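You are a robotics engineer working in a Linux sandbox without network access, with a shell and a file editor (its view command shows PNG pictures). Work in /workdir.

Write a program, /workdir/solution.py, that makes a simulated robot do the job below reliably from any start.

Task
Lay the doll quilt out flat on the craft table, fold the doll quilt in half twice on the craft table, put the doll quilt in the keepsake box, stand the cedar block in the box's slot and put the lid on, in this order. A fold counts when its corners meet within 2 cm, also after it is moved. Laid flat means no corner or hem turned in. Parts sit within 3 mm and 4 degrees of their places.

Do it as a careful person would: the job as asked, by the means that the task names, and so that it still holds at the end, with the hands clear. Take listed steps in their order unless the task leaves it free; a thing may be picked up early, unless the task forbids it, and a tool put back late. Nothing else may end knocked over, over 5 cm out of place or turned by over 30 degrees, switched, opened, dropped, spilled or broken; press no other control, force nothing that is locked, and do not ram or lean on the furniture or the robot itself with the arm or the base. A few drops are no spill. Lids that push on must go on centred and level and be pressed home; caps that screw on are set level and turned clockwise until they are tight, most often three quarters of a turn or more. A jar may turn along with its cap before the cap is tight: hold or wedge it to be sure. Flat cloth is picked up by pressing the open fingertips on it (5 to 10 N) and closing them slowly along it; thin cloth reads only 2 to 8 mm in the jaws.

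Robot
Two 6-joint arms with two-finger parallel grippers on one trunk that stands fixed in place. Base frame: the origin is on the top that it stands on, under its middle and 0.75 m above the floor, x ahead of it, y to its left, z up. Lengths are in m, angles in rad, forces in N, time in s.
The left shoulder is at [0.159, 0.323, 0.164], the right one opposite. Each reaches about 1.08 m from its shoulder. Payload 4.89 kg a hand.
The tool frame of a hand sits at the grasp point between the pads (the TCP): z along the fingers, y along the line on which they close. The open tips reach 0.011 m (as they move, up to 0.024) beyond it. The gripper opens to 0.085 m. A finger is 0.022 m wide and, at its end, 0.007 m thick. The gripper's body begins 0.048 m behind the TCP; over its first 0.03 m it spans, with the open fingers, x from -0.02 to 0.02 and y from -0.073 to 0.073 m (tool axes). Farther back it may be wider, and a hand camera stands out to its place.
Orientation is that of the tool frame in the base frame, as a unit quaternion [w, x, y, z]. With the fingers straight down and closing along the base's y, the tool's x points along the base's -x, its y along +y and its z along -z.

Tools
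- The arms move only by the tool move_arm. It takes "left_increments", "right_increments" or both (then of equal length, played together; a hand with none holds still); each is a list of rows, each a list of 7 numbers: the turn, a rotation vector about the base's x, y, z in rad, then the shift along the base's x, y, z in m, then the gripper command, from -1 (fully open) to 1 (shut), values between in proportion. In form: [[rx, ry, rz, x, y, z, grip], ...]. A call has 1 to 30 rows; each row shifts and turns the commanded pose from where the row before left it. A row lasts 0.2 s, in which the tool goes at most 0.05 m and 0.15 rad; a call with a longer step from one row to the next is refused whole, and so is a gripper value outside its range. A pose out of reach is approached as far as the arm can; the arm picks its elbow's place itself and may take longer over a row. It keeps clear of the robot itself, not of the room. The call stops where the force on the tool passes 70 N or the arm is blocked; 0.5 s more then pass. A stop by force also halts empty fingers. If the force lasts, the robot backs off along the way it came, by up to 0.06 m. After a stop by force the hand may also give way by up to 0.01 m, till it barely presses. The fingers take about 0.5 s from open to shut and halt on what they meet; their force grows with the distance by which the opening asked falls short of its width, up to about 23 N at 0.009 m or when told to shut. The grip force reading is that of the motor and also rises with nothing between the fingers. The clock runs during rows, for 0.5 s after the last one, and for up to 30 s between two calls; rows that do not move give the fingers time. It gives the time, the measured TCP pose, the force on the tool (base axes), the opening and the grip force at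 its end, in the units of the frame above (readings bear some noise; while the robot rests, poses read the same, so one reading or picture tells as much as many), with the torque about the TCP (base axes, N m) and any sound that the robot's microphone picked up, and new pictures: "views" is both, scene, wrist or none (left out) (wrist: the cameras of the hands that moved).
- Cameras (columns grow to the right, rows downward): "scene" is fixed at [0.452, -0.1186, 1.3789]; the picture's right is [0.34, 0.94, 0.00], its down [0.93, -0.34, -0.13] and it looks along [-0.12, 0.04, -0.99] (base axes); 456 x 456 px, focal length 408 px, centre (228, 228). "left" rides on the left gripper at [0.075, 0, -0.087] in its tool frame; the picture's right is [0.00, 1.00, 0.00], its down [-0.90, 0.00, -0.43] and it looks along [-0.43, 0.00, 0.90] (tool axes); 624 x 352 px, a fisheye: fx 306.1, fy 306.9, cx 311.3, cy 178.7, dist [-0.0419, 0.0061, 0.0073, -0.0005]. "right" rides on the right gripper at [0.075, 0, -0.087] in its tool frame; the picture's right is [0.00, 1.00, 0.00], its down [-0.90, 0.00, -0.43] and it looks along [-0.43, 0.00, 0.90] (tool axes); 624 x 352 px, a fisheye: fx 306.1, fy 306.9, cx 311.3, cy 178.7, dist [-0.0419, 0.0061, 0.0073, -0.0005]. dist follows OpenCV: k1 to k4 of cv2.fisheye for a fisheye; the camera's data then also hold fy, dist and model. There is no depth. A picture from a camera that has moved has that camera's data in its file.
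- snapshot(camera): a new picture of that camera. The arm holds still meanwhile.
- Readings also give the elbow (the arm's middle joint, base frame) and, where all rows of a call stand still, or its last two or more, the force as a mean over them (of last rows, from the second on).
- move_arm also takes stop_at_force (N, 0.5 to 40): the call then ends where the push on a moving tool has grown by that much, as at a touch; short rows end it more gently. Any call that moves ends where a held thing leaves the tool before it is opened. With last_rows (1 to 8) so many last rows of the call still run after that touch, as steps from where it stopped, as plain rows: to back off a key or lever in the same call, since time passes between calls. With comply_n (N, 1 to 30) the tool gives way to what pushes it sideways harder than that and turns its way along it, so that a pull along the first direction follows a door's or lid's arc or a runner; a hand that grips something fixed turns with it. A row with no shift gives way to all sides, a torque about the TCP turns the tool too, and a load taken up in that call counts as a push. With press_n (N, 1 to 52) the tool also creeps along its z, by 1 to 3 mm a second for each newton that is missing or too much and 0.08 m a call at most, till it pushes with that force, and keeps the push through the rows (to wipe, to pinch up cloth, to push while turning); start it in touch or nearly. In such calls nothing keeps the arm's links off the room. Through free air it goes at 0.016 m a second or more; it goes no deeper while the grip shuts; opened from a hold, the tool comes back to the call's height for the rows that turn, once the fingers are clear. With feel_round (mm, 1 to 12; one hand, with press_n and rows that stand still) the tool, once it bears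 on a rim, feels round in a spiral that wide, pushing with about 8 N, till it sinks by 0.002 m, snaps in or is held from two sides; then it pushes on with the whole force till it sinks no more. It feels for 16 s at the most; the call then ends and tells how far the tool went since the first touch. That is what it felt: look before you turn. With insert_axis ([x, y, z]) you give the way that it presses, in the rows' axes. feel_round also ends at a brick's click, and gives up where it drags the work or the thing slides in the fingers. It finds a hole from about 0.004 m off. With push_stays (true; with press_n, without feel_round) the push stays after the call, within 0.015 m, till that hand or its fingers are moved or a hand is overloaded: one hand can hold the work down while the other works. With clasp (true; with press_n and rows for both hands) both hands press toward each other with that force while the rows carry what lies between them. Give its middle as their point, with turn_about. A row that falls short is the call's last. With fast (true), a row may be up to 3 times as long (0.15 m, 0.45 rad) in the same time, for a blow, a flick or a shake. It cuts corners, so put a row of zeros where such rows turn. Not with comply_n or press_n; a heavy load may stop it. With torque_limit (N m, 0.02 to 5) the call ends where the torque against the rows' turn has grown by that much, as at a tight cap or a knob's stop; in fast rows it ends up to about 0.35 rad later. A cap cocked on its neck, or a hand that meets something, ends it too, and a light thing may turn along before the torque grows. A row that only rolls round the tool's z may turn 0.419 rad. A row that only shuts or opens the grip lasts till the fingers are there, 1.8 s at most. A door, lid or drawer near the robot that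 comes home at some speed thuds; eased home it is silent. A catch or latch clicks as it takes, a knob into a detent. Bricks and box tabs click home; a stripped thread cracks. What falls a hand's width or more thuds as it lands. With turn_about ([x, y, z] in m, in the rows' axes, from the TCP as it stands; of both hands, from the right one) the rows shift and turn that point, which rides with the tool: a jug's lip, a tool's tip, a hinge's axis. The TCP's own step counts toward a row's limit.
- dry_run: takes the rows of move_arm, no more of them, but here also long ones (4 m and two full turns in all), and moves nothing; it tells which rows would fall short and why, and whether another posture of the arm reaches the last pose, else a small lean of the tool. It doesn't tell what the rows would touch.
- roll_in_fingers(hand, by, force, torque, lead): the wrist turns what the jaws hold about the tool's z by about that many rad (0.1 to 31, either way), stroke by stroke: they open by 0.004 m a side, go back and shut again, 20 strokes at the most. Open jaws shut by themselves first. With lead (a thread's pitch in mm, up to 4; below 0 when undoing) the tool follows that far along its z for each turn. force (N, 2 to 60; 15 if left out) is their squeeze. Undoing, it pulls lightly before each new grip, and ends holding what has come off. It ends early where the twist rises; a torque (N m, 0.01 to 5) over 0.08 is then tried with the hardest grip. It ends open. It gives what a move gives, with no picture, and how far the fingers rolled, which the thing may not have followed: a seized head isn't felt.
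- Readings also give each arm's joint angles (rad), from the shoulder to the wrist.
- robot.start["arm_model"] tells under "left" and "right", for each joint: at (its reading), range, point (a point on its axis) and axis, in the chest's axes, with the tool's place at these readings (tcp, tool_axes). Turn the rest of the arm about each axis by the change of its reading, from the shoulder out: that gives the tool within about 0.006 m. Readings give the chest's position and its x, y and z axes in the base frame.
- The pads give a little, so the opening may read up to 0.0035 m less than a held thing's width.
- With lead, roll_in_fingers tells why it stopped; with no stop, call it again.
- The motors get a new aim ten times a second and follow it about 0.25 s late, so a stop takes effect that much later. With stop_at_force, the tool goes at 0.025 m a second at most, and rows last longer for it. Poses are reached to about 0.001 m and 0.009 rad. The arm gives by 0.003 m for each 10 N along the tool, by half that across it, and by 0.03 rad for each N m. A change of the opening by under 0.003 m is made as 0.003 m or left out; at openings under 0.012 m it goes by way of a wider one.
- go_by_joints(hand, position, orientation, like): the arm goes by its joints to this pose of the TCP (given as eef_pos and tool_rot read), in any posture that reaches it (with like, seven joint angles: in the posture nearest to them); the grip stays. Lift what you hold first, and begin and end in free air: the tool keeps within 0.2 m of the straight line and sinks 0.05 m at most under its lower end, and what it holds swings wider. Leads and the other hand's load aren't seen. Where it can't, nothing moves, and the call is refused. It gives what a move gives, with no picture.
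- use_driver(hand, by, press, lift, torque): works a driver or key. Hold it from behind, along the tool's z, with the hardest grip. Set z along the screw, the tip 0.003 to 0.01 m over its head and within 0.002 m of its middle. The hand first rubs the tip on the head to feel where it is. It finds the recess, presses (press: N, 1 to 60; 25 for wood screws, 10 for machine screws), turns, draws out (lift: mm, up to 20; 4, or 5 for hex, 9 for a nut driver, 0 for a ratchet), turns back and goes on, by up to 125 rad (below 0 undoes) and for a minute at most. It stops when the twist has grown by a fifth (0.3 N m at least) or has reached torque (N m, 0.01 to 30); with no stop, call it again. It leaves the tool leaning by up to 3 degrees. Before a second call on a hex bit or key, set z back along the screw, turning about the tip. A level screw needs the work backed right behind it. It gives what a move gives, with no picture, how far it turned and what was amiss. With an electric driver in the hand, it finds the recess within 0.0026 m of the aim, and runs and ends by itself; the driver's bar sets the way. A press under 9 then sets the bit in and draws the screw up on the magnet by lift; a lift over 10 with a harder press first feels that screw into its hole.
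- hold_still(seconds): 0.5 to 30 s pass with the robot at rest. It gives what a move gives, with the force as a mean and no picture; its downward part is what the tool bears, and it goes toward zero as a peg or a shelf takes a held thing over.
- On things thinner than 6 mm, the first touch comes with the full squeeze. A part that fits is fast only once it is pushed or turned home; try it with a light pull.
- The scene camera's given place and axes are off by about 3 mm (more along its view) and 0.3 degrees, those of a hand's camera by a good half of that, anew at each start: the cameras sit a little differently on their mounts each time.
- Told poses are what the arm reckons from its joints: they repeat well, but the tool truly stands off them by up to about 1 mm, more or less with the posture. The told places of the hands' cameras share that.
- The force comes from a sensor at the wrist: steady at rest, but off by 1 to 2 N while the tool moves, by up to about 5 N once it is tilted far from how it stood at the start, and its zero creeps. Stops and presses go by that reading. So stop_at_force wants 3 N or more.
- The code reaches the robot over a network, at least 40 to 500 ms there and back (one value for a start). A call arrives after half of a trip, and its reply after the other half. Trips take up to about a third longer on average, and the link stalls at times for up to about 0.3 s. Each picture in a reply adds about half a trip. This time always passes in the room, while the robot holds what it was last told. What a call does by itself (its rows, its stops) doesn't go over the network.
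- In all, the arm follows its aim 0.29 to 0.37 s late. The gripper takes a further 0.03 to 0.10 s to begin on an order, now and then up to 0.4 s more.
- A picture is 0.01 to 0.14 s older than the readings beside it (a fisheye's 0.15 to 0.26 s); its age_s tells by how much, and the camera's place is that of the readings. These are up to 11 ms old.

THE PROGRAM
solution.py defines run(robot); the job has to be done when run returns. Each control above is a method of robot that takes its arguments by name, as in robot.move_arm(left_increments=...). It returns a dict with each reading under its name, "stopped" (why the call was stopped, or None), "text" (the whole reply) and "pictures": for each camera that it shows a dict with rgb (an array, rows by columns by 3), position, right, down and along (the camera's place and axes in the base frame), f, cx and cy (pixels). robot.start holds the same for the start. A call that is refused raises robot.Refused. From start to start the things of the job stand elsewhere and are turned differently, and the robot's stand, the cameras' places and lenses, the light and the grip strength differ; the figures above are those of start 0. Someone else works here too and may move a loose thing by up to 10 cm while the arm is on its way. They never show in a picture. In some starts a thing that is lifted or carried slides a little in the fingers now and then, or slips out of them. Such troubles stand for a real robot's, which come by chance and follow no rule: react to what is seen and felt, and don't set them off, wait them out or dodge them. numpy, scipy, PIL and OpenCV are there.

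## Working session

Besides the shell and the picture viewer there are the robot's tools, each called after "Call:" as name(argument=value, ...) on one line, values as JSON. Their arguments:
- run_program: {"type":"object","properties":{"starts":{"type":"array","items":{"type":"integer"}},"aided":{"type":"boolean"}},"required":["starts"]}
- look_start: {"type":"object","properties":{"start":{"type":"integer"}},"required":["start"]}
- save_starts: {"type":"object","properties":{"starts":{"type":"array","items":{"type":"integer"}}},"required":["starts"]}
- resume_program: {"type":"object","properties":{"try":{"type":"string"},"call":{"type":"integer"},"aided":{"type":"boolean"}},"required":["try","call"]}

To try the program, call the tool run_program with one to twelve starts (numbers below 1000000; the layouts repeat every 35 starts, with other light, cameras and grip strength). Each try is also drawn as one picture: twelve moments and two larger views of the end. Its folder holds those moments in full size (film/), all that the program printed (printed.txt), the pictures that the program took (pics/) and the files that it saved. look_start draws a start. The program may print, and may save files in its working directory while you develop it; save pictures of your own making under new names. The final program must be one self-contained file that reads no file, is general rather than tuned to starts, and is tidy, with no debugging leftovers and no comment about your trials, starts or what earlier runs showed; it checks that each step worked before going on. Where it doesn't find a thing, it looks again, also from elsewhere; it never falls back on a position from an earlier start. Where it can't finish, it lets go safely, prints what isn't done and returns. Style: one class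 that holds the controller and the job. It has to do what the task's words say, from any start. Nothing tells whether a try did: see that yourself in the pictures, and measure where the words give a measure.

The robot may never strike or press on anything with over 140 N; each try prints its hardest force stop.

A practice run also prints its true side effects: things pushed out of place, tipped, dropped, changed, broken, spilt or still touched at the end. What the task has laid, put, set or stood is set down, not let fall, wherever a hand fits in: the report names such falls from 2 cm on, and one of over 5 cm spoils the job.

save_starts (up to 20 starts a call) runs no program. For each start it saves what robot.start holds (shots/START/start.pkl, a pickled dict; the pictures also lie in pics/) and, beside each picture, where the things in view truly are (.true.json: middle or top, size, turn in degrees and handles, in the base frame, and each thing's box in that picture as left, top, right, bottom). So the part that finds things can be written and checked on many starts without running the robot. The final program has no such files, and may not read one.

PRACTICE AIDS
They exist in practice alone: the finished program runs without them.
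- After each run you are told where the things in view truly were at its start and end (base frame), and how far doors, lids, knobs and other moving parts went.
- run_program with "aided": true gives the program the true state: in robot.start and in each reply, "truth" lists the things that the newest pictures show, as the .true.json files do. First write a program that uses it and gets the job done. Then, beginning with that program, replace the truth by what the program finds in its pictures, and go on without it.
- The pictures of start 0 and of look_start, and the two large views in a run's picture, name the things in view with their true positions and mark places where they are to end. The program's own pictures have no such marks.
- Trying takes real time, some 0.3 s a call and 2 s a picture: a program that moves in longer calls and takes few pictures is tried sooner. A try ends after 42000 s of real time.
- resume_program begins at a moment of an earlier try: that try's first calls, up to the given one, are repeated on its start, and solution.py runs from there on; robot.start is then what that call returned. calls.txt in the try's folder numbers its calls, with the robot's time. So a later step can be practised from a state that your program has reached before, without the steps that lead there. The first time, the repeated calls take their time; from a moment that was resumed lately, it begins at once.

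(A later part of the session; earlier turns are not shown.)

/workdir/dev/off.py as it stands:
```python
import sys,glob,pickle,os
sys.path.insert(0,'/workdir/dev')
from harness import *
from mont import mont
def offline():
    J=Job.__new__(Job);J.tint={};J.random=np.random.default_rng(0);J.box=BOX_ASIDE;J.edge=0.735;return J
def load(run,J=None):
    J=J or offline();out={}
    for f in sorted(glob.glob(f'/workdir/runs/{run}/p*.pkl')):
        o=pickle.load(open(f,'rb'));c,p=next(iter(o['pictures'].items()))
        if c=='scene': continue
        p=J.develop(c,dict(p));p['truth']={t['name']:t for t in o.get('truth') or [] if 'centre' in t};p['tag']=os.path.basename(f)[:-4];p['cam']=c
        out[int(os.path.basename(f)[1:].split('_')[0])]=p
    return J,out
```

```bash
cd /workdir && cat src/50_quilt_steps.py
```

```text
    # ------------------------------------------------------------------ handling the quilt

    def has_cloth(self, hand, thickest=0.01):
        return self.jaw[hand] == 0 and 0.0017 < self.opening(hand) < thickest

    def pinch_edges(self, holds, width, thickness=0.003):
        """For each {hand: (point on an edge, outward bearing, spin)}, sweeps the edge up between the fingers.

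        The inner finger presses the cloth down and stays; the outer one bears on the table and closes.
        """
        level, step_up = {hand: 0.035 for hand in holds}, {hand: thickness for hand in holds}

        def at(hand, opening):
            point, outward, spin = holds[hand]
            out = unit(outward)
            lean = out * np.degrees(np.arcsin(step_up[hand] / (opening + 0.007)))
            return self.tip_at(point - out * (width - 0.004), level[hand] + step_up[hand] / 2, spin, lean, opening, -out)

        def load(hand):
            force, torque = self.wrench(hand) - zero[hand]
            return force[2], np.array([-torque[1], torque[0]]) @ unit(holds[hand][1]) / max(force[2], 3)

        self.move({hand: at(hand, width) for hand in holds}, jaw=width, wait=2)
        zero = {hand: self.wrench(hand) for hand in holds}
        for hand in holds:
            before = self.pose(hand)[2]
            self.touch(hand, 0.045)
            level[hand] += self.pose(hand)[2] - before
        for trial in range(4):
            loads = {hand: load(hand) for hand in holds}
            if trial and all(abs(force - 10) < 2.5 and abs(lever - 0.005) < 0.008 for force, lever in loads.values()):
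                break
            steps = {}
            for hand, (force, lever) in loads.items():
                start = at(hand, width)
                level[hand] -= 0.0003 * (10 - force)
                step_up[hand] -= 0.02 * np.clip(lever - 0.005, -0.03, 0.03) * (trial > 0)
                steps[hand] = [(start, width)] + [(at(hand, width), width)] * 3
            self.play(steps)
        self.robot.note('  edge', {h: np.round([level[h] * 1000, step_up[h] * 1000, load(h)[0], load(h)[1] * 1000], 1).tolist() for h in holds})
        # The arm answers later than the fingers, so its rows lead theirs by one.
        openings = np.linspace(width, 0.013, round((width - 0.013) / 0.004) + 1)
        self.play({hand: [(at(hand, ahead) + [0, 0, 1e-5 * i, 0, 0, 0], opening) for i, (ahead, opening)
                          in enumerate(zip([*openings, 0.013], [width, *openings]))] for hand in holds})
        steps = {}
        for hand in holds:
            start = self.pose(hand)
            eased = start + [*unit(holds[hand][1]) * -0.005, 0.0003 * (load(hand)[0] - 7), 0, 0, 0]
            steps[hand] = [(start, 0.013)] + [(eased, 0.013)] * 2 + [(eased + [0, 0, 1e-4, 0, 0, 0], 0)] * 3
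        self.play(steps)
        self.try_move({hand: self.shifted(hand, z=0.004) * [1, 1, 1, 1, 0, 0] for hand in holds}, wait=1)
        self.robot.note('  pinched', {h: self.opening(h) for h in holds})

    def pinch_tops(self, poses):
        """At each {hand: pose}, presses both fingertips on the cloth and gathers its top layer between them."""
        self.travel({hand: [*pose[:2], 0.045, *pose[3:]] for hand, pose in poses.items()}, jaw=0.04)
        for hand in poses:
            self.touch(hand, 0.04)
            self.play({hand: [(self.pose(hand), width) for width in (*np.linspace(0.04, 0, 7), 0, 0)]}, press_n=7)
            self.try_move({hand: self.shifted(hand, z=0.004)})
        self.robot.note('  top pinched', {h: self.opening(h) for h in poses})
        if not all(map(self.has_cloth, poses)):
            raise RuntimeError("the cloth did not stay in the fingers")

    def take_hem(self, holds):
        """Takes the hem at these points, each hand trying again till it has a good hold."""
        for width in (0.04, 0.044, 0.04, 0.048):
            missing = {hand: hold for hand, hold in holds.items() if not self.has_cloth(hand)}
            if not missing:
                return
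            if any(self.jaw[hand] == 0 for hand in missing):
                self.grip(missing, width, rows=2)
            self.travel({hand: [*point, 0.11, spin, 0, 0] for hand, (point, _, spin) in missing.items()},
                        height=0.11 if len(missing) < len(holds) else 0.16, jaw=width)
            for hand, (point, outward, spin) in missing.items():
                self.robot.tag = 'close'
                point, outward = self.confirm_hem(hand, point, outward)
                missing[hand] = point, outward, self.spin_for(hand, point, spin + wrap(outward - spin - 90, 180))
            self.pinch_edges(missing, width)
        if not all(map(self.has_cloth, holds)):
            raise RuntimeError("the hem did not stay in the fingers")

    def abreast(self, hands, middle, z, spread, across=90):
        """Upright poses side by side, the left hand at the bearing `across` from the right, cameras outward."""
        poses = {}
        for hand in hands:
            point = middle + SIDE[hand] * spread / 2 * unit(across)
            spin = np.clip(across - 180 * (hand == "left"), *self.heading(hand, point) + np.array([-165, 165]))
            poses[hand] = np.array([*point, z, spin, 0, 0])
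        return poses

    def move_through(self, stations, **options):
        self.move({hand: [station[hand] for station in stations] for hand in stations[0]}, **options)

    def stretch(self, widest):
        """Draws the left hand away from the right till the cloth between them is taut; gives their distance."""
        offset = (self.pose("left") - self.pose("right"))[:2]
        away = unit(bearing(offset)) * max(widest - length(offset), 0.001)
        self.try_move({"left": self.shifted("left", *away)}, stop_at_force=3)
        return length((self.pose("left") - self.pose("right"))[:2])

    def slip_off(self, ways, width=OPEN):
        """Opens a little and sweeps on in each {hand: direction}, which also wipes the held edge flat."""
        self.play({hand: [(self.pose(hand), self.opening(hand) + 0.017)] * 3 for hand in ways})
        self.try_move({hand: self.shifted(hand, *0.03 * way, 0.017) for hand, way in ways.items()}, speed=0.07)
        self.grip(ways, width, rows=3)
        self.try_move({hand: self.shifted(hand, z=0.1) for hand in ways})

    def spread_out(self, hands, toward):
        """Lifts the quilt till it hangs, and draws it out over the table along x."""
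        spread = 0.12
        self.move({hand: self.shifted(hand, z=0.03) for hand in hands}, speed=0.1)
        if len(hands) == 2:
            offset = (self.pose("left") - self.pose("right"))[:2]
            middle, spread = (self.pose("left") + self.pose("right"))[:2] / 2, length(offset)
            across = 90 + wrap(bearing(offset) - 90)
            goal = np.array([WORK[0] - 0.08 * toward, WORK[1] + (spread - 0.33) / 4])
            self.move_through([self.abreast(hands, middle + (goal - middle) * t, 0.06 + 0.12 * t, spread,
                                            across + (90 - across) * t) for t in np.linspace(0.2, 1, 5)], speed=0.12)
            spread = self.stretch(QUILT - 0.01)
        self.robot.note('  spread', spread)
        start, end = WORK + np.array([(0.21, 0), (-0.205, 0)] if toward < 0 else [(-0.245, -0.03), (0.17, 0)])
        self.move_through([self.abreast(hands, start + (end - start) * t, z, spread) for t, z in (
            (0.22, 0.38), (0, 0.42), (0.01, 0.385), (0.145, 0.345), (0.385, 0.27), (0.72, 0.13), (0.93, 0.04),
            (1, 0.031))], speed=0.12)
        self.slip_off(dict.fromkeys(hands, np.array([toward, 0])))

    def drag(self, start, end, spread, *across):
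        """Presses two fingertips on the quilt, on either side of the start, and slides it to the end."""
        self.travel(self.abreast(HANDS, start, 0.045, spread, across[0]), jaw=0)
        for hand in HANDS:
            self.touch(hand, 0.03)
        self.play({hand: [(self.pose(hand), 0)] * 3 for hand in HANDS}, press_n=5)
        self.try_move({hand: self.abreast(HANDS, end, self.pose(hand)[2], spread, across[-1])[hand] for hand in HANDS},
                      speed=0.05, press_n=5)
        self.robot.note('  dragged', {h: self.wrench(h)[0] for h in HANDS})
        self.move({hand: self.shifted(hand, z=0.05) for hand in HANDS})

    def smooth(self, view, toward):
        """Draws an open quilt back by the hem that was laid first, which unrolls the hem that was held."""
        corners = view.corners[(WORK[0] - view.corners[:, 0]) * toward > 0.08]
        if (len(corners) != 2 or abs(length(corners[0] - corners[1]) - QUILT) > 0.015
                or view.covered.sum() * view.step ** 2 < 0.7 * QUILT ** 2):
            return False
        across = bearing(corners[0] - corners[1]) % 180
        way, middle = unit(across + 90 * toward), corners.mean(0)
        start = middle - 0.012 * way
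        self.drag(start, start + way * np.clip(0.22 - abs(middle[0] - 0.44), 0.02, 0.06), QUILT - 0.11, across)
        self.park("right")
        return True

    def flatten(self, folded):
        """Spreads the quilt out till it lies flat, and gives its corners."""
        self.robot.tag = 'survey'
        view = self.survey()
        for attempt in range(16):
            holds, toward = self.choose_holds(view, 0.003 * min(attempt, 6))
            self.robot.keep((holds, toward))
            pinches = {} if holds else self.choose_pinch(view)
            # A pinch of the top layer alone parts layers that a hold on the hem would keep together.
            if holds and attempt % 4 == 3 * (not folded):
                pinches = {hand: [*(point - 0.026 * unit(outward)), 0, spin, 0, 0]
                           for hand, (point, outward, spin) in holds.items()}
            hands = list(holds or pinches)
            try:
                self.park(*(hand for hand in HANDS if hand not in hands))
                if pinches:
                    self.pinch_tops(pinches)
                else:
                    self.take_hem(holds)
                self.spread_out(hands, toward)
            except RuntimeError as error:
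                print("Spreading the quilt again:", error)
                self.let_go()
            self.park("right")
            self.robot.tag = 'survey'
            view = self.survey()
            self.robot.note('laid', self.robot.n, self.state['clock'], self.robot.quilt(), 'corners', len(view.corners))
            if self.smooth(view, toward):
                view = self.survey()
                corners = self.flat_corners(view)
                self.robot.note('smoothed', self.robot.n, self.state['clock'], self.robot.quilt(), 'corners', len(view.corners), 'flat', corners is not None)
                if corners is not None:
                    return corners
        raise RuntimeError("the quilt could not be laid flat")

    def fold_once(self, corners):
        """Lifts the quilt by the middles of two hems, so that its halves hang together, and lays them down."""
        field = self.measure_field(corners)
        middles = (field + np.roll(field, -1, 0)) / 2
        axes = bearing(middles - np.roll(middles, 2, 0)) % 360
        across = axes[np.abs(axes - 120).argmin()]
        self.robot.note('  across', across)
        spread = length(middles[0] - middles[2]) if across in axes[::2] else length(middles[1] - middles[3])
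        spread += 2 * (BORDER - 0.02)
        self.pinch_tops(self.abreast(HANDS, field.mean(0), 0, spread, across))
        self.move({hand: self.shifted(hand, z=0.03) for hand in HANDS}, speed=0.1)
        spread = self.stretch(QUILT - 0.02)
        middle = (self.pose("left") + self.pose("right"))[:2] / 2
        goal = FOLDED + [0, 0.2]
        self.robot.note('  spread', spread)
        self.move_through([self.abreast(HANDS, middle + (goal - middle) * t, 0.27, spread, across + (180 - across) * t)
                           for t in np.linspace(0, 1, 7)], speed=0.12, wait=2)
        self.move_through([self.abreast(HANDS, goal - [0, along], z, spread, 180) for along, z in (
            (0, 0.215), (0.07, 0.18), (0.15, 0.125), (0.25, 0.04), (0.28, 0.031))], speed=0.12)
        self.slip_off(dict.fromkeys(HANDS, unit(-90)))

    def take_end(self, outline):
        """Takes both layers of the half-folded quilt's far end; gives the left hand's point and the hands' distance.

        The right hand pinches the crease beside that end and raises it. The left one puts a
        finger under the raised end and runs it along to the hems.
        """
        _, crease, hems, _ = outline
        across = bearing(hems - crease)
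        ahead, aside = unit(across - 90), unit(across)
        pinch = crease - 0.022 * ahead
        self.travel({"left": [*(hems + 0.1 * aside), 0.15, across - 180, 0, 0],
                     "right": [*pinch, 0.1, across - 90, 0, 0]}, jaw=0.034)
        self.pinch_edges({"right": (pinch, across + 180, across - 90)}, 0.034)
        if not self.has_cloth("right"):
            raise RuntimeError("the crease did not stay in the fingers")
        self.move({"right": [self.tip_at(pinch + 0.025 * aside + inward * unit(across + 27), z, across - 90, -lean * aside)
                             for inward, z, lean in ((0.008, 0.04, 15), (0.025, 0.085, 35))]}, speed=0.1)
        self.move({"left": [*hems, 0.12, across - 180, 0, 0]}, jaw=0.07)
        seen = self.sight_corner(hems, across + 180)
        self.robot.note('  far corner', hems, seen, across)
        self.dev_snap('raised')

        def under(point, z, opening=0.07):
            return self.tip_at(point, z, across - 180, 48 * ahead, opening, ahead)

        entry, hold = crease + 0.086 * aside, seen - 0.005 * aside - 0.038 * ahead
        self.move({"left": [under(hems + 0.03 * ahead, 0.07), under(entry + 0.03 * ahead, 0.03),
                            under(entry + 0.015 * ahead, 0.0065)]})
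        entry -= 0.038 * ahead
        self.move({"left": [under(entry, 0.0065), under(0.7 * entry + 0.3 * hold, 0.016), under(hold, 0.016)]},
                  speed=0.05)
        self.shut_onto(lambda opening: {"left": under(hold, 0.016, opening)}, 0.07)
        self.dev_snap('shut')
        return hold, np.hypot((hold - pinch) @ aside - 0.047, 0.069) - 0.01

    def shut_onto(self, poses, width):
        """Shuts the fingers onto the one that lies under the cloth; poses(opening) keeps that one still."""
        openings = [*np.linspace(width, 0.012, 6), 0.003, 0, 0, 0, 0]
        self.play({hand: [(poses(ahead)[hand], opening) for ahead, opening in zip(openings, [width, *openings])]
                   for hand in poses(0)})
        if not all(self.has_cloth(hand, 0.016) for hand in poses(0)):
            raise RuntimeError("the quilt's end is not in the fingers")

    def fold_twice(self, outline):
        """Carries the far end of the half-folded quilt over onto its near end."""
        start, spread = self.take_end(outline)
        across = bearing(outline[3] - outline[0])
        ahead, aside = unit(across - 90), unit(across)

        def station(t, corner):
            point = start + (corner - 0.02 * aside + 0.031 * ahead - start) * t
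            z = 0.016 + 0.2 * min(t, 1 - t)
            return {"left": self.tip_at(point, z, across - 180, (48 - 73 * t) * ahead),
                    "right": self.tip_at(point - spread * aside, z + 0.002, across - 90 + 180 * t,
                                         -(35 + 15 * np.sin(np.pi * t)) * aside)}

        corner = outline[3]
        self.move({"right": station(0, corner)["right"]}, speed=0.1)
        self.move_through([station(t, corner) for t in np.linspace(0.125, 0.75, 6)], speed=0.1)
        self.dev_snap('apex')
        corner = self.sight_corner(corner, across - 90)
        self.robot.note('  corner', corner)
        self.move_through([station(t, corner) for t in (0.875, 1)], speed=0.1)
        self.dev_snap('down')
        self.slip_off({"left": -ahead, "right": -aside}, 0.04)
        self.dev_snap('off')

    def feel_edge(self):
        """The x of the table's far edge."""
        self.travel({"left": self.tip_at((0.8, 0.1), 0.015, 0)}, jaw=0)
        if self.touch("left", 0.027) or self.try_move({"left": self.shifted("left", x=-0.2)}, stop_at_force=3):
            raise RuntimeError("the table's edge was not found")
        edge = self.pose("left")[0] - 0.0155
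        self.robot.note('  table edge', edge, self.wrench('left')[0])
        self.move({"left": [self.shifted("left", x=0.01), self.shifted("left", x=0.01, z=0.1)]})
        return edge

    def crease_hold(self, middle, z, lean, across=90, width=0.0):
        """Poses with the farther fingertips on either side of the middle; hands that lean ahead also lean apart."""
        ahead, aside = unit(across - 90), unit(across)
        return {hand: self.tip_at(middle + side * GRIP_SPREAD / 2 * aside, z, across - 90 - side * (90 - 0.2 * lean),
                                  lean * (ahead + 0.6 * side * aside), width, ahead) for hand, side in SIDE.items()}

    def take_crease(self, outline):
        """Slides the folded quilt's crease over the table's edge and takes all layers there by their faces."""
        across = bearing(outline[2] - outline[1])
        edge = np.array([self.edge, FOLDED[1]])
        self.drag(outline[1:3].mean(0) - 0.055 * unit(across - 90), edge + [OVERHANG - 0.055, 0], GRIP_SPREAD, across, 90)
        self.dev_snap('dragged')
        self.move(self.crease_hold(edge + [OVERHANG + 0.008, 0], 0.04, 38, width=OPEN), jaw=OPEN)
        self.move_through([self.crease_hold(edge + [x, 0], z, 38, width=OPEN) for x, z in (
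            (OVERHANG + 0.008, -0.01), (0.028, -0.03), (0.008, -0.03), (0.005, 0.008))], speed=0.06)
        self.dev_snap('up')
        self.shut_onto(lambda opening: self.crease_hold(edge + [0.005, 0], 0.008, 38, width=opening), OPEN)
        self.dev_snap('shut')
        return edge

    def box_quilt(self, outline):
        """Lifts the folded quilt by its crease and draws it over the box's near rim onto the floor."""
        edge = self.take_crease(outline)
        self.move_through([self.crease_hold(edge - [back, 0], z, lean) for back, z, lean in (
            (0.01, 0.06, 25), (0.055, 0.13, 10), (0.125, 0.19, 0), (0.145, 0.26, 0))], speed=0.1)
        self.dev_snap('hang')
        across = 90 + wrap(self.box[2], 180)
        ahead, goal = unit(across - 90), placed(self.box, (0, -0.019))
        self.move(self.crease_hold(goal - 0.17 * ahead, 0.26, 0, across), speed=0.1, wait=4)
        self.dev_snap('before')
        self.move_through([self.crease_hold(goal + along * ahead, z, 0, across) for along, z in (
            (-0.17, 0.17), (-0.1, 0.16), (-0.035, 0.135), (-0.015, 0.105), (0.058, 0.024))], speed=0.08)
        self.dev_snap('down')
        self.slip_off(dict.fromkeys(HANDS, ahead), 0.03)
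        self.dev_snap('off')

    def dev_fold(self, folds, outline, fitted, excess, bare, whole):
        R = self.robot
        if 'doll quilt' not in R.truth: return R.note('FOLD', R.tag, R.n, excess * 1000, round(bare * 1000), whole)
        c = np.array(R.truth['doll quilt']['own_corners'])
        d = c[np.argsort(c[:, 0])]
        t = length(d[::2] - d[1::2]).max() if folds == 1 else length(c[:, None] - c).max()
        c = c[np.argsort(c[:, 2])]
        R.note('FOLD', R.tag, R.n, self.state['clock'], 'true', round(t * 1000), 'excess', np.round(excess * 1000), 'bare', round(bare * 1000), 'whole %.2f' % whole, 'fit', np.round(fitted * 1000).astype(int).tolist(), 'corners', np.round((c - c[0] * [1, 1, 0] * (folds - 1)) * 1000).astype(int).tolist())

    def dev_snap(self, tag):
        R = self.robot
        if 'doll quilt' not in R.truth: return
        old, R.tag = R.tag, tag
        R.snapshot(camera='left')
        if tag in ('shut', 'down', 'off'): R.snapshot(camera='right')
        c = np.array(R.truth['doll quilt']['own_corners'])
        tips = [self.pose(h)[:3] + attitude(*self.pose(h)[3:])[:, 2] * self.overhang(self.opening(h)) for h in HANDS]
        R.note('   ', tag, R.n, 'tips', *np.round(np.array(tips) * 1000).astype(int).tolist(), 'w', *[self.opening(h) for h in HANDS], 'f', *[self.wrench(h)[0] for h in HANDS], 'corners', *np.round(c * 1000).astype(int).tolist())
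        R.tag = old
```

```bash
cd /workdir && cat src/40_find_rigid.py src/60_rigid_steps.py
```

```text
    # ------------------------------------------------------------------ finding box, lid and block

    def match_outline(self, picture, z, spot):
        """The rough place of the box's or the lid's outline near the spot, or None."""
        points = self.grid(spot, 0.44, 0.005)
        wood = self.wood(self.sample(picture, points, z)) * (points[..., 0] > 0.12)
        offsets = self.grid((0, 0), 0.23, 0.005)
        best, score = None, 0.4
        for yaw in range(0, 180, 5):
            beyond = gap(np.array([0, 0, yaw]), offsets)
            inner, outer = (beyond < 0) & (beyond > -0.03), (beyond > 0) & (beyond < 0.02)
            match = cv2.filter2D(wood, -1, inner / inner.sum() - outer / outer.sum(),
                                 borderType=cv2.BORDER_CONSTANT)
            match[length(points - spot[:2]) > 0.25] = 0
            if match.max() > score:
                best, score = np.array([*points.reshape(-1, 2)[match.argmax()], yaw]), match.max()
        return best

    def fit_outline(self, picture, z, place):
        """Fits the outline's four edges; gives the place and the share of the edges that agree."""
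        normals = np.repeat([(1, 0), (-1, 0), (0, 1), (0, -1)], 20, 0)
        tangents = normals[:, ::-1] * [-1, 1]
        edge = (normals + tangents * np.tile(np.linspace(-0.9, 0.9, 20), 4)[:, None]) * BOX_HALF
        model = np.column_stack([normals, (tangents * -edge).sum(1), np.ones(len(edge))])
        for reach in (0.02, 0.008):
            across = np.arange(-reach, reach, 0.0005)
            points = (edge[:, None, None] + normals[:, None, None] * across[:, None, None]
                      + tangents[:, None, None] * np.linspace(-0.005, 0.005, 7)[:, None])
            colour = self.sample(picture, placed(place, points), z).mean(2)
            profile = np.clip(colour[..., 0] + colour[..., 1], -0.05, 0.35)
            slope = cv2.GaussianBlur(-np.gradient(profile, axis=1), (13, 1), 2.5)
            found = across[slope.argmax(1)]
            fit = least_squares(lambda p: model @ p - found, np.zeros(4), loss="cauchy", f_scale=0.001)
            place = np.array([*placed(place, fit.x[:2]), place[2] + np.degrees(fit.x[2])])
        self.dev_grow = fit.x[3]
        return place, np.mean((np.abs(fit.fun) < 0.002) & (slope.max(1) > 0.005)) * (abs(fit.x[3]) < 0.006)

    def has_knob(self, picture, z, place):
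        ring = unit(np.arange(0, 360, 15))[None]
        knob, beside, around = (self.sample(picture, place[:2] + ring * radius, z + KNOB)[0]
                                for radius in (0.009, 0.026, 0.07))
        return (np.median(beside, 0) - np.median(knob, 0))[:2].sum() > 0.1 and np.mean(self.wood(around) > 0.3) > 0.7

    def toward_slot(self, picture, box):
        """The empty box's place, with the yaw chosen so that the slot lies on its +y side."""
        points = self.grid((0, SLOT_OFFSET), (0.036, 0.007), 0.001)

        def crossings(place):
            shade = np.median(self.sample(picture, placed(place, points), SLOT_Z)[..., 2], 1)
            return np.sum((shade[2:] - shade[:-2]) ** 2)

        return max(box, box + [0, 0, 180], key=crossings)

    def find(self, hand, spot, lid, z, exact=False):
        """The place of the lid or the box whose outline lies at height z, looked for about the spot.

        An exact place is the mean of two views half a turn apart, in which the errors of the
        camera's mounting cancel.
        """
        for step in ((0, 0), (0.06, -0.12), (0.06, 0.12), (0, 0)):
            aim, spin = np.asarray(spot[:2]) + step, None
            for _ in range(3):
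                picture = self.look(hand, aim, z + 0.4, spin)
                place = self.match_outline(picture, z, aim)
                if place is None:
                    break
                place, share = self.fit_outline(picture, z, place)
                if share > 0.6 and length(place[:2] - aim) < 0.07 and self.has_knob(picture, z, place) == lid:
                    if len(spot) > 2:
                        place[2] = spot[2] + wrap(place[2] - spot[2], 180)
                    elif not lid:
                        place = self.toward_slot(picture, place)
                    if not exact:
                        return place
                    views = [self.fit_outline(self.look(hand, place, z + 0.36, place[2] + turn), z, place)
                             for turn in (0, 180)]
                    if min(share for _, share in views) > 0.6:
                        return np.mean([place for place, _ in views], 0)
                aim, spin = place[:2], self.spin_for(hand, place, place[2], 180)
        raise RuntimeError("the %s was not found" % ("lid" if lid else "box"))

    def find_box(self, exact=False):
        self.box = self.find("right", self.box, False, RIM_Z, exact)

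    def find_lid(self, exact=False):
        self.lid = self.find("left", self.lid, True, LID_Z, exact)

    def find_knob(self, hand, spot):
        """The top of the lid's knob, which also tells where a lid is that does not lie flat."""
        pictures = [self.look(hand, spot[:2] + 0.07 * unit(turn), 0.38) for turn in (0, 120, 240)]
        points, levels = self.grid(spot, 0.22, 0.002), np.arange(0.04, 0.115, 0.004)
        radius = length(self.grid((0, 0), 0.04, 0.002))
        knob, around = radius < 0.013, (radius > 0.018) & (radius < 0.04)
        match = np.array([np.min([cv2.filter2D(self.sample(picture, points, z)[..., :2].sum(-1), -1,
                                               around / around.sum() - knob / knob.sum())
                                  for picture in pictures], 0) for z in levels])
        if match.max() < 0.1:
            raise RuntimeError("the lid's knob was not found")
        level, row, column = np.unravel_index(match.argmax(), match.shape)
        return np.array([*points[row, column], levels[level]])

    def block_pixels(self, picture, spot, within):
        """The pixels of the cedar-coloured patch of the block's size nearest to the spot, or None."""
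        scale = length(picture["position"] - [*spot[:2], 0.03]) / picture["f"]
        red, blue, bright = np.moveaxis(picture["colour"], -1, 0)
        glare = np.clip((picture["rgb"][..., 0] - 235.0) / 15, 0, 1)
        cedar = (np.minimum(red - 0.04, red + blue / 2) > 0.11 - 0.11 * glare) & (blue < 0.08)
        # Against the box or the lid, the block shows only by being lighter than the wood around it.
        wood = np.zeros(red.shape, np.float32)
        for place, z in ((self.lid, 0), (self.lid, LID_Z), (self.box, 0), (self.box, RIM_Z)):
            points = placed(place, self.grid((0, 0), BOX_HALF + 0.003, 0.002)).reshape(-1, 2)
            pixels = self.project(picture, np.insert(points, 2, z, 1)).astype(np.int32)
            cv2.polylines(wood, pixels[:, None, None].repeat(2, 1), False, 1, 5)
        wood *= (red > -0.02) & (blue < 0.08)
        glow = np.maximum(red + 0.6 * bright - 0.3 * blue, -0.2)
        usual = cv2.GaussianBlur(np.dstack([glow * wood, wood]), (0, 0), 0.035 / scale)
        cedar &= (wood == 0) | (glow > usual[..., 0] / (usual[..., 1] + 1e-6) + 0.13)
        count, labels, stats, middles = cv2.connectedComponentsWithStats(cv2.erode(np.uint8(cedar), np.ones((4, 4))))
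        area = stats[:, cv2.CC_STAT_AREA] * scale ** 2
        off = length(middles - self.project(picture, np.array([*spot[:2], 0.03]))) * scale
        fitting = [i for i in range(1, count) if 0.0002 < area[i] < 0.005 and off[i] < within]
        if not fitting:
            return None
        # The patch is grown through glare and shade up to the next edge.
        away = cv2.distanceTransform(np.uint8(labels != min(fitting, key=off.__getitem__)), cv2.DIST_L2, 3)
        unsure = (away < 4) | (away * scale < 0.035) & ((glare > 0.3) & (red + blue > -0.12) | (wood > 0))
        seeds = np.where(away == 0, 1, np.where(unsure, 0, 2)).astype(np.int32)
        return np.argwhere(cv2.watershed(np.ascontiguousarray(picture["rgb"]), seeds) == 1)[:, ::-1]

    def fit_block(self, views, spot):
        """The block's middle and axes (length, thickness, height) that match its outline in all views."""
        corners = BLOCK / 2 * np.array([(i, j, k) for i in (-1, 1) for j in (-1, 1) for k in (-1, 1)])
        directions = unit(np.arange(0, 360, 15)).T
        extents = [(pixels @ directions).max(0) for _, pixels in views]
        ground = 0.012 if max(gap(self.box, spot) < 0, gap(self.lid, spot) < 0) else 0.0

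        def middle(p):
            rise = np.hypot(Rotation.from_rotvec(p[2:5]).as_matrix()[2], 0.05)
            return np.array([*p[:2] * 0.1, ground + rise @ BLOCK / 2])

        def misfit(p):
            points = middle(p) + Rotation.from_rotvec(p[2:5]).apply(corners)
            return np.concatenate([((self.project(picture, points) + p[6:]) @ directions).max(0) + p[5] - extent
                                   for (picture, _), extent in zip(views, extents)])

        guesses = [Rotation.from_euler("ZXY", [yaw, *tip], degrees=True).as_rotvec()
                   for yaw in range(0, 180, 45) for tip in ((0, 0), (90, 0), (0, 90))]
        fit = min((least_squares(misfit, [*spot * 10, *guess, 0, 0, 0], loss="soft_l1", max_nfev=40)
                   for guess in guesses), key=lambda fit: fit.cost)
        fit = least_squares(misfit, fit.x, loss="cauchy", max_nfev=40)
        self.dev_fit = np.median(np.abs(fit.fun)), *fit.x[5:]
        if np.median(np.abs(fit.fun)) > 2 or abs(fit.x[5]) > 6:
            return None
        return middle(fit.x), Rotation.from_rotvec(fit.x[2:5]).as_matrix()

    def measure_block(self, hand, spot):
        """The block's middle and axes from views round the spot, or None."""
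        views = []
        for turn in (-135, -45, 45, 135):
            self.travel({hand: [*spot, 0.19, self.heading(hand, spot) + turn, 0, 0]}, jaw=OPEN)
            picture = self.snap(hand)
            pixels = self.block_pixels(picture, spot, 0.04)
            if pixels is not None:
                views.append((picture, pixels))
        return self.fit_block(views, spot) if len(views) > 1 else None

    def find_block(self):
        """The hand that reaches the block, and the block's middle and axes."""
        for hand, place in (("left", (0.6, 0.38)), ("right", HANDOVER), ("right", self.box[:2]),
                            ("left", (0.5, 0.25)), ("right", (0.3, -0.15))):
            picture = self.look(hand, place, 0.42)
            pixels = self.block_pixels(picture, place, 0.25)
            if pixels is not None:
                points = self.grid(place, 0.35, 0.003).reshape(-1, 2)
                off = length(self.project(picture, np.insert(points, 2, 0.025, 1)) - pixels.mean(0))
                spot = points[off.argmin()]
                nearer = "left" if spot[1] > HANDOVER[1] + 0.05 else "right"
                if nearer != hand:
                    self.park(hand)
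                hand = nearer
                block = self.measure_block(hand, spot)
                if block is not None:
                    return hand, block
            self.park(hand)
        raise RuntimeError("the cedar block was not found")

    def block_is_slotted(self):
        """Whether a light face of the block's size hides the slot, which is dark when empty."""
        self.find_box()
        picture = self.look("right", placed(self.box, (0, SLOT_OFFSET)), 0.3)
        top, *beside = (np.median(self.sample(picture, placed(self.box, self.grid(
            (x, SLOT_OFFSET), (0.018, 0.004), 0.002)), FLOOR_Z + BLOCK[2]) @ [1, 0, 1]) for x in (0, -0.055, 0.055))
        self.robot.note("slotted", top - np.mean(beside), top, np.array(beside))
        return top > np.mean(beside) + 0.13
    # ------------------------------------------------------------------ box, lid and block

    def slide_box(self, goal):
        """Takes the box by a long wall and slides it to the goal."""
        for _ in range(5):
            self.find_box()
            turn = wrap(goal[2] - self.box[2], 180)
            if length(goal[:2] - self.box[:2]) < 0.015 and abs(turn) < 5:
                return
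            outward = self.box[2] + (180 if abs(wrap(self.box[2] + turn / 2)) > 90 else 0)
            spin = self.spin_for("right", self.box, outward + 90 + turn / 2, 180) - turn / 2
            path = [[*(self.box[:2] + (goal[:2] - self.box[:2]) * min(1, 2 * t)
                       + unit(outward + turn * t) * (BOX_HALF[0] - 0.004)), RIM_Z - 0.004, spin + turn * t, 0, 0]
                    for t in np.linspace(0, 1, 9)]
            self.travel({"right": np.add(path[0], [0, 0, 0.04, 0, 0, 0])}, jaw=0.035)
            if not self.touch("right", 0.04, force=8):
                self.grip(["right"], 0)
                if 0.004 < self.opening("right") < 0.014:
                    self.try_move({"right": path[1:]}, speed=0.06)
                    self.box = np.array([*goal[:2], self.box[2] + turn])
                self.grip(["right"], 0.035)
            self.move({"right": self.shifted("right", z=0.08)})
        raise RuntimeError("the box could not be slid to its place")

    def make_room(self):
        """Moves the box, and the lid if need be, off the part of the table on which the quilt is spread."""
        self.slide_box(BOX_ASIDE)
        self.park("right")
        self.robot.tag = 'lid'
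        self.find_lid()
        if placed(self.lid, BOX_HALF * [(1, 1), (1, -1), (-1, 1), (-1, -1)])[:, 1].min() < WORK[1] + 0.225:
            turn = wrap(-self.lid[2], 90)
            self.take_knob("left", [*self.lid[:2], LID_Z + KNOB], self.heading("left", self.lid))
            self.lay_lid("left", LID_ASIDE, turn, 0.1)
            self.find_lid()

    def set_down(self, hand, depth, width):
        """Lowers what the hand holds till it is borne, lets go and draws back."""
        if not self.touch(hand, depth):
            raise RuntimeError("nothing bore what was being set down")
        self.release(hand, width)

    def release(self, hand, width):
        self.grip([hand], width)
        self.move({hand: self.shifted(hand, *attitude(*self.pose(hand)[3:])[:, 2] * -0.07)}, speed=0.1)

    def take_block(self, hand, middle, axes):
        """Grips the block, and gives the lean at which it then stands upright."""
        axes = axes * np.copysign(1, axes[2])
        top = axes[2].argmax()
        across = 1 if top == 0 else 0
        spin = self.spin_for(hand, middle, bearing(axes[:, across]) + 90, 180)
        lean = unit(bearing(axes[:, top])) * np.degrees(np.arccos(min(axes[2, top], 1)))
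        lean *= length(lean) > 9 and gap(self.box, middle) > 0
        if top != 2:
            middle, lean = middle - 0.003 * axes[:, top], lean - 20 * unit(spin)
        pose = self.tip_at(middle[:2], middle[2], spin, lean, BLOCK[across])
        above = pose - [*attitude(*pose[3:])[:, 2] * 0.035, 0, 0, 0]
        self.travel({hand: above}, height=0.13, jaw=BLOCK[across] + 0.018)
        self.try_move({hand: pose}, stop_at_force=5)
        if self.pose(hand)[2] > pose[2] + 0.008:
            raise RuntimeError("the fingers met something over the block")
        self.grip([hand], 0)
        if abs(self.opening(hand) - BLOCK[across]) > 0.004:
            raise RuntimeError("the cedar block is not in the fingers")
        return 0 if top == 2 else 70

    def stand_block(self, hand, lean, height):
        """Stands the held block upright where both hands reach it."""
        width = self.opening(hand)
        spin = 18 * SIDE[hand]
        goal = self.tip_at(HANDOVER, BLOCK[2] / 2 + 0.014, spin, lean * unit(spin), width)
        self.travel({hand: goal}, height=height, speed=0.12)
        self.set_down(hand, 0.03, width + 0.02)

    def put_block(self):
        """Stands the cedar block in the box's slot."""
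        if self.block_is_slotted():
            return
        self.park("right")
        hand, block = self.find_block()
        self.robot.note('block', block[0], block[1][2], np.round(self.dev_fit, 1))
        if hand == "left" or abs(block[1][2, 2]) < 0.98 or gap(self.box, block[0]) < 0.05:
            self.stand_block(hand, self.take_block(hand, *block), 0.095 if hand == "left" else 0.125)
            self.park(hand)
            block = self.measure_block("right", HANDOVER)
            if block is None or abs(block[1][2, 2]) < 0.98:
                raise RuntimeError("the cedar block does not stand where it was set down")
        self.find_box(exact=True)
        self.take_block("right", *block)
        z = self.pose("right")[2] + FLOOR_Z
        slot = placed(self.box, (0, SLOT_OFFSET))
        spin = self.spin_for("right", slot, self.box[2] + 90, 180)
        self.travel({"right": [*slot, z + 0.065, spin, 0, 0]}, height=z + 0.075, speed=0.1, wait=2)
        self.touch("right", 0.07)
        self.robot.note('touch', self.pose("right")[2] - z)
        if 0.008 < self.pose("right")[2] - z < 0.03:
            self.play({"right": [(self.pose("right"), 0)] * 3}, press_n=8, feel_round=5)
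            self.robot.note('felt', self.pose("right")[2] - z)
        if self.pose("right")[2] - z > 0.008 or not self.state["stopped"]:
            self.stand_block("right", 0, 0.125)
            raise RuntimeError("the cedar block did not go into the slot")
        self.release("right", BLOCK[0] + 0.012)
        if not self.block_is_slotted():
            raise RuntimeError("the cedar block is not in the slot")

    def take_knob(self, hand, top, spin):
        """Takes the lid by its knob, whose top is at this point."""
        self.travel({hand: [*top[:2], top[2] + 0.035, spin, 0, 0]}, jaw=0.05)
        self.touch(hand, 0.039, force=8)
        if self.pose(hand)[2] > top[2] + 0.013:
            raise RuntimeError("the fingers met something over the lid")
        self.grip([hand], 0)
        if not 0.02 < self.opening(hand) < 0.04:
            raise RuntimeError("the lid's knob is not in the fingers")

    def carry_lid(self, hand, goal, height):
        try:
            self.travel({hand: goal}, height=height, speed=0.1, wait=2)
        finally:
            self.lid = self.pose(hand)[:2]

    def lay_lid(self, hand, point, turn, height):
        """Carries the held lid to this point of the table, turning it on the way, and lays it down."""
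        self.carry_lid(hand, [*point[:2], LID_Z + KNOB + 0.02, self.pose(hand)[3] + turn, 0, 0], height)
        self.set_down(hand, 0.035, 0.05)
        self.park(hand)

    def free_lid(self):
        """Lays a lid that has come to rest against the box, or askew on it, flat on the table."""
        hand = "left" if self.lid[1] > 0.1 else "right"
        top = self.find_knob(hand, self.lid)
        self.take_knob(hand, top, self.spin_for(hand, top, bearing(self.box[:2] - top[:2]) + 90, 180))
        self.lay_lid(hand, (0.36, max(0.28, self.box[1] + 0.42)), 0, 0.17)

    def seat_lid(self, z, spin):
        """Dips one corner of the held lid into the box, pushes it against both walls and levels it."""
        first, second = (np.array([*unit(spin + turn), 0, 0, 0, 0]) for turn in (45, 135))
        over = np.array([*self.box[:2], z + 0.024, spin, *2 * unit(spin + 90)])
        self.carry_lid("left", over - 0.003 * (first + second), z + 0.035)
        self.touch("left", 0.022)
        pose = self.pose("left")
        self.try_move({"left": [pose + 0.009 * first, pose + 0.009 * (first + second)]}, speed=0.008, wait=2)
        pose = self.pose("left") - 0.002 * (first + second)
        self.try_move({"left": [*pose[:2], pose[2] - 0.009, spin, 0, 0]}, speed=0.008, wait=2)
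        self.try_move({"left": self.shifted("left", z=0.002)}, wait=2)
        self.release("left", 0.05)

    def put_lid(self):
        """Sets the lid on the box."""
        try:
            self.find_lid(exact=True)
        except RuntimeError:
            self.park("left")
            self.free_lid()
            self.find_lid(exact=True)
        self.park("left")
        self.find_box(exact=True)
        self.park("right")
        rest, turn = self.lid, wrap(self.box[2] - self.lid[2], 180)
        middle = self.heading("left", (self.lid + self.box) / 2) - turn / 2
        spin = middle + wrap(self.lid[2] + 45 - middle, 90)
        self.take_knob("left", [*self.lid[:2], LID_Z + KNOB], spin)
        self.seat_lid(self.pose("left")[2] + LID_RISE, spin + turn)
        self.grip(["left"], 0)
        self.touch("left", 0.06, force=8)
        top = self.pose("left")[:3] - [0, 0, self.overhang(0) + 0.001]
        self.robot.note("knob", top * 1000, self.wrench("left")[0])
        self.move({"left": self.shifted("left", z=0.03)})
        rise = top[2] - (LID_Z + LID_RISE + KNOB)
        if rise > 0.002:
            self.take_knob("left", top, spin + turn)
            self.lay_lid("left", rest, -turn, top[2] + 0.025)
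        if abs(rise) > 0.002:
            raise RuntimeError("the lid is not home on the box")
```

```bash
cd /workdir && cat src/70_job.py && ls dev && cat dev/first.py dev/full.py dev/t_half.py dev/final.py && df -h /workdir | tail -1
```

```text
    # ------------------------------------------------------------------ the job

    def let_go(self):
        """Sets down whatever the hands hold and draws them back."""
        laden = [hand for hand in HANDS if self.has_cloth(hand, 0.016)]
        if laden and self.pose(laden[0])[2] > 0.07:
            over = np.clip(WORK - np.mean([self.pose(hand)[:2] for hand in laden], 0), -0.1, 0.1)
            self.try_move({hand: self.shifted(hand, *over, 0.06 - self.pose(hand)[2]) for hand in laden}, speed=0.12)
        for hand in HANDS:
            if self.jaw[hand] == 0 and self.opening(hand) > 0.016:
                self.touch(hand, self.pose(hand)[2])
        for hand in HANDS:
            self.grip([hand], min(OPEN, self.opening(hand) + 0.02))
        for hand in HANDS:
            self.try_move({hand: self.shifted(hand, z=np.clip(0.15 - self.pose(hand)[2], 0, 0.07))}, speed=0.1)
        for hand in HANDS:
            pose, base = self.pose(hand), ARM_BASE * [1, SIDE[hand]]
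            nearer = base + unit(bearing(pose[:2] - base)) * np.clip(length(pose[:2] - base) - 0.06, 0.3, 0.8)
            self.try_move({hand: [*nearer, max(pose[2], 0.16), pose[3], 0, 0]}, speed=0.1)
        self.park(*HANDS)

    def look_round(self):
        """Notes where the box belongs, as near to where it stands as the left hand reaches, and where the table ends."""
        self.park(*HANDS)
        self.find_box()
        offset = ARM_BASE - self.box[:2]
        self.home = self.box + [*unit(bearing(offset)) * max(length(offset) - 0.875, 0), 0]
        self.edge = self.feel_edge()
        self.park("left")

    def pack_quilt(self):
        """Lays the quilt flat, folds it twice and puts it in the box."""
        self.robot.tag = 'room'
        folded, self.folded = self.folded, False
        if not folded:
            self.make_room()
        corners = self.flatten(folded)
        self.folded = True
        self.robot.tag = 'field'
        self.fold_once(corners)
        self.park("right")
        self.robot.tag = 'half'
        self.fold_twice(self.check_fold("left", FOLDED, 1))
        self.park("left")
        self.robot.tag = 'box'
        self.slide_box(BOX_ASIDE)
        self.park("right")
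        self.robot.tag = 'quarter'
        self.box_quilt(self.check_fold("left", FOLDED - [QUILT / 4, 0], 2))
        self.park("left")
        self.robot.tag = 'boxed'
        outline = self.check_fold("right", self.box[:2], 2, FLOOR_Z)
        if gap(self.box, outline).max() > 0 or np.max((outline - self.box[:2]) @ unit(self.box[2] + 90)) > SLOT_OFFSET - 0.012:
            raise RuntimeError("the quilt does not lie clear of the box's walls and slot")
        self.robot.tag = 'block'

    def close_box(self):
        """Slides the box back to where it stood and puts the lid on."""
        self.robot.tag = 'lid'
        self.slide_box(self.home)
        self.park("right")
        self.put_lid()
        self.park("left")

    def succeeds(self, step):
        try:
            step()
            return True
        except (RuntimeError, self.robot.Refused) as error:
            print("Failed:", error)
            self.robot.note('FAILED', self.robot.n, self.state['clock'], error)
            return False

    def persist(self, step, tries):
        """Tries a step till its checks pass, and tells whether they did."""
        for _ in range(tries):
            if self.succeeds(step):
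                return True
            self.succeeds(self.let_go)
        return False

    def work(self):
        steps = [(self.look_round, 3, "finding the box and the table's edge"),
                 (self.pack_quilt, 6, "laying the quilt flat, folding it twice and putting it in the box"),
                 (self.put_block, 6, "standing the cedar block in the slot"),
                 (self.close_box, 6, "putting the lid on")]
        for done, (step, tries, _) in enumerate(steps):
            if not self.persist(step, tries):
                print("Not done:", "; ".join(name for _, _, name in steps[done:]))
                return
        print("Done.")
__pycache__
base.py
blocksets.pkl
build.py
core.py
corner.py
counter
crop.py
crops.py
data.py
draw.py
exp.py
final.py
first.py
fold1.py
fold2.py
foldsets.pkl
full.py
grid.py
harness.py
job.py
lay_box.py
layouts.pkl
lidtest.py
mont.py
multi.py
off.py
old_40_silhouette.txt
old_50_trace.txt
pics.py
pinch.py
plan.py
plan2.py
planv.py
show.py
surveys.py
t_block.py
t_block2.py
t_block3.py
t_checks.py
t_fit.py
t_folded.py
t_half.py
t_rigid.py
tintrun
transfer.py
zoom.py
import sys;sys.path.insert(0,'/workdir/dev')
from harness import *
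@guarded
def run(robot):
    R=Spy(robot);J=Job(R);J.look_round()
    if J.succeeds(J.pack_quilt): print('OK',spread(R)[0])
    else: J.succeeds(J.let_go)
import sys;sys.path.insert(0,'/workdir/dev')
from harness import *
@guarded
def run(robot):
    R=Spy(robot);J=Job(R);J.work()
    R.note('END',J.state['clock'],*[(k,R.truth[k]['centre'],R.truth[k]['yaw'],R.truth[k]['tilt']) for k in ('keepsake box','cedar block','keepsake box lid') if k in R.truth])
import sys;sys.path.insert(0,'/workdir/dev')
from off import *
import re
cache='/workdir/dev/foldsets.pkl'
sets=pickle.load(open(cache,'rb')) if os.path.exists(cache) else {}
for run in sorted(glob.glob('/workdir/runs/*_start*')):
    name=os.path.basename(run)
    if name in sets or int(name[:3])<88 or not os.path.exists(run+'/log.txt'): continue
    L=re.findall(r'^FOLD (\w+) (\d+) .*true (\d+)',open(run+'/log.txt').read(),re.M);sets[name]=[]
    if not L: continue
    J=offline()
    if name[:3] in('089','090','091','095'): J.tint=load({'089':'088_start6','090':'088_start6','091':'088_start7','095':'092_start4'}[name[:3]])[0].tint
    J,P=load(name,J)
    for tag,n,t in L:
        n=int(n);pics=[{k:v for k,v in P[i].items() if k!='colour'} for i in(n-1,n)]
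        flat=P[n-2]['truth'].get('doll quilt') if tag=='half' and n>2 else None
        sets[name].append((tag,n,int(t),pics,J.tint,flat))
pickle.dump(sets,open(cache,'wb'))
def each(tags):
    for name,S in sets.items():
        for tag,n,t,pics,tint,flat in S:
            if tag in tags:
                J=offline();J.tint=tint;yield f"{name[:3]}_{name.split('start')[1]}:{n}",t,J,[J.develop(p['cam'],dict(p)) for p in pics],flat
if __name__=='__main__':
    ims=[];lab=[]
    for name,t,J,pics,flat in each(['half']):
        vs=[J.see_folded(p,FOLDED,0) for p in pics];b=[]
        for v in vs:
            f=J.fit_sides(v,v.contrast,v.outline);red=v.points[v.red>0.5]
            b.append([np.min((f[k]-red)@unit(a)) for k,a in((3,135),(2,45))])
        c=np.array(pics[0]['truth']['doll quilt']['own_corners']);c=c[np.argsort(c[:,0])]
        print(name,t,'blunt',np.round(np.mean(b,0)*1000,1),'near',round(length(c[0]-c[1])*1000),np.round(c[:2,2]*1000),'flat z',flat and ([round(k[2]*1000) for k in flat['own_corners']],flat['top_z']))
        g=J.grid(f[3]+[0.03,-0.03],0.05,0.0006);p=pics[0];px=J.project(p,np.insert(g,2,0.003,-1)).astype(np.float32)
        ims.append(cv2.remap(p['rgb'][...,::-1].copy(),px,None,cv2.INTER_CUBIC));lab.append(f"{name} {round(length(c[0]-c[1])*1000)}")
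    cv2.imwrite('/workdir/viz/a.png',mont(ims,9,1,lab))
import re,subprocess,sys,ast
subprocess.run([sys.executable,'/workdir/dev/build.py'])
s=open('/workdir/dev/job.py').read()
s=re.sub(r"    def dev_\w+\(.*?\n(?=    def |    # ---)", "", s, flags=re.S)
s='\n'.join(l for l in s.split('\n') if not re.search(r"self\.robot\.(note|keep|tag)|self\.dev_",l))
s=s.rstrip()+'\n\n\ndef run(robot):\n    Job(robot).work()\n'
ast.parse(s)
assert 'truth' not in s and 'dev_' not in s and 'open(' not in s
open('/workdir/solution.py','w').write(s)
print(len(s.split('\n')),'lines; longest',max(map(len,s.split('\n'))))
/dev/vda        252G  4.9G   77G   7% /
```

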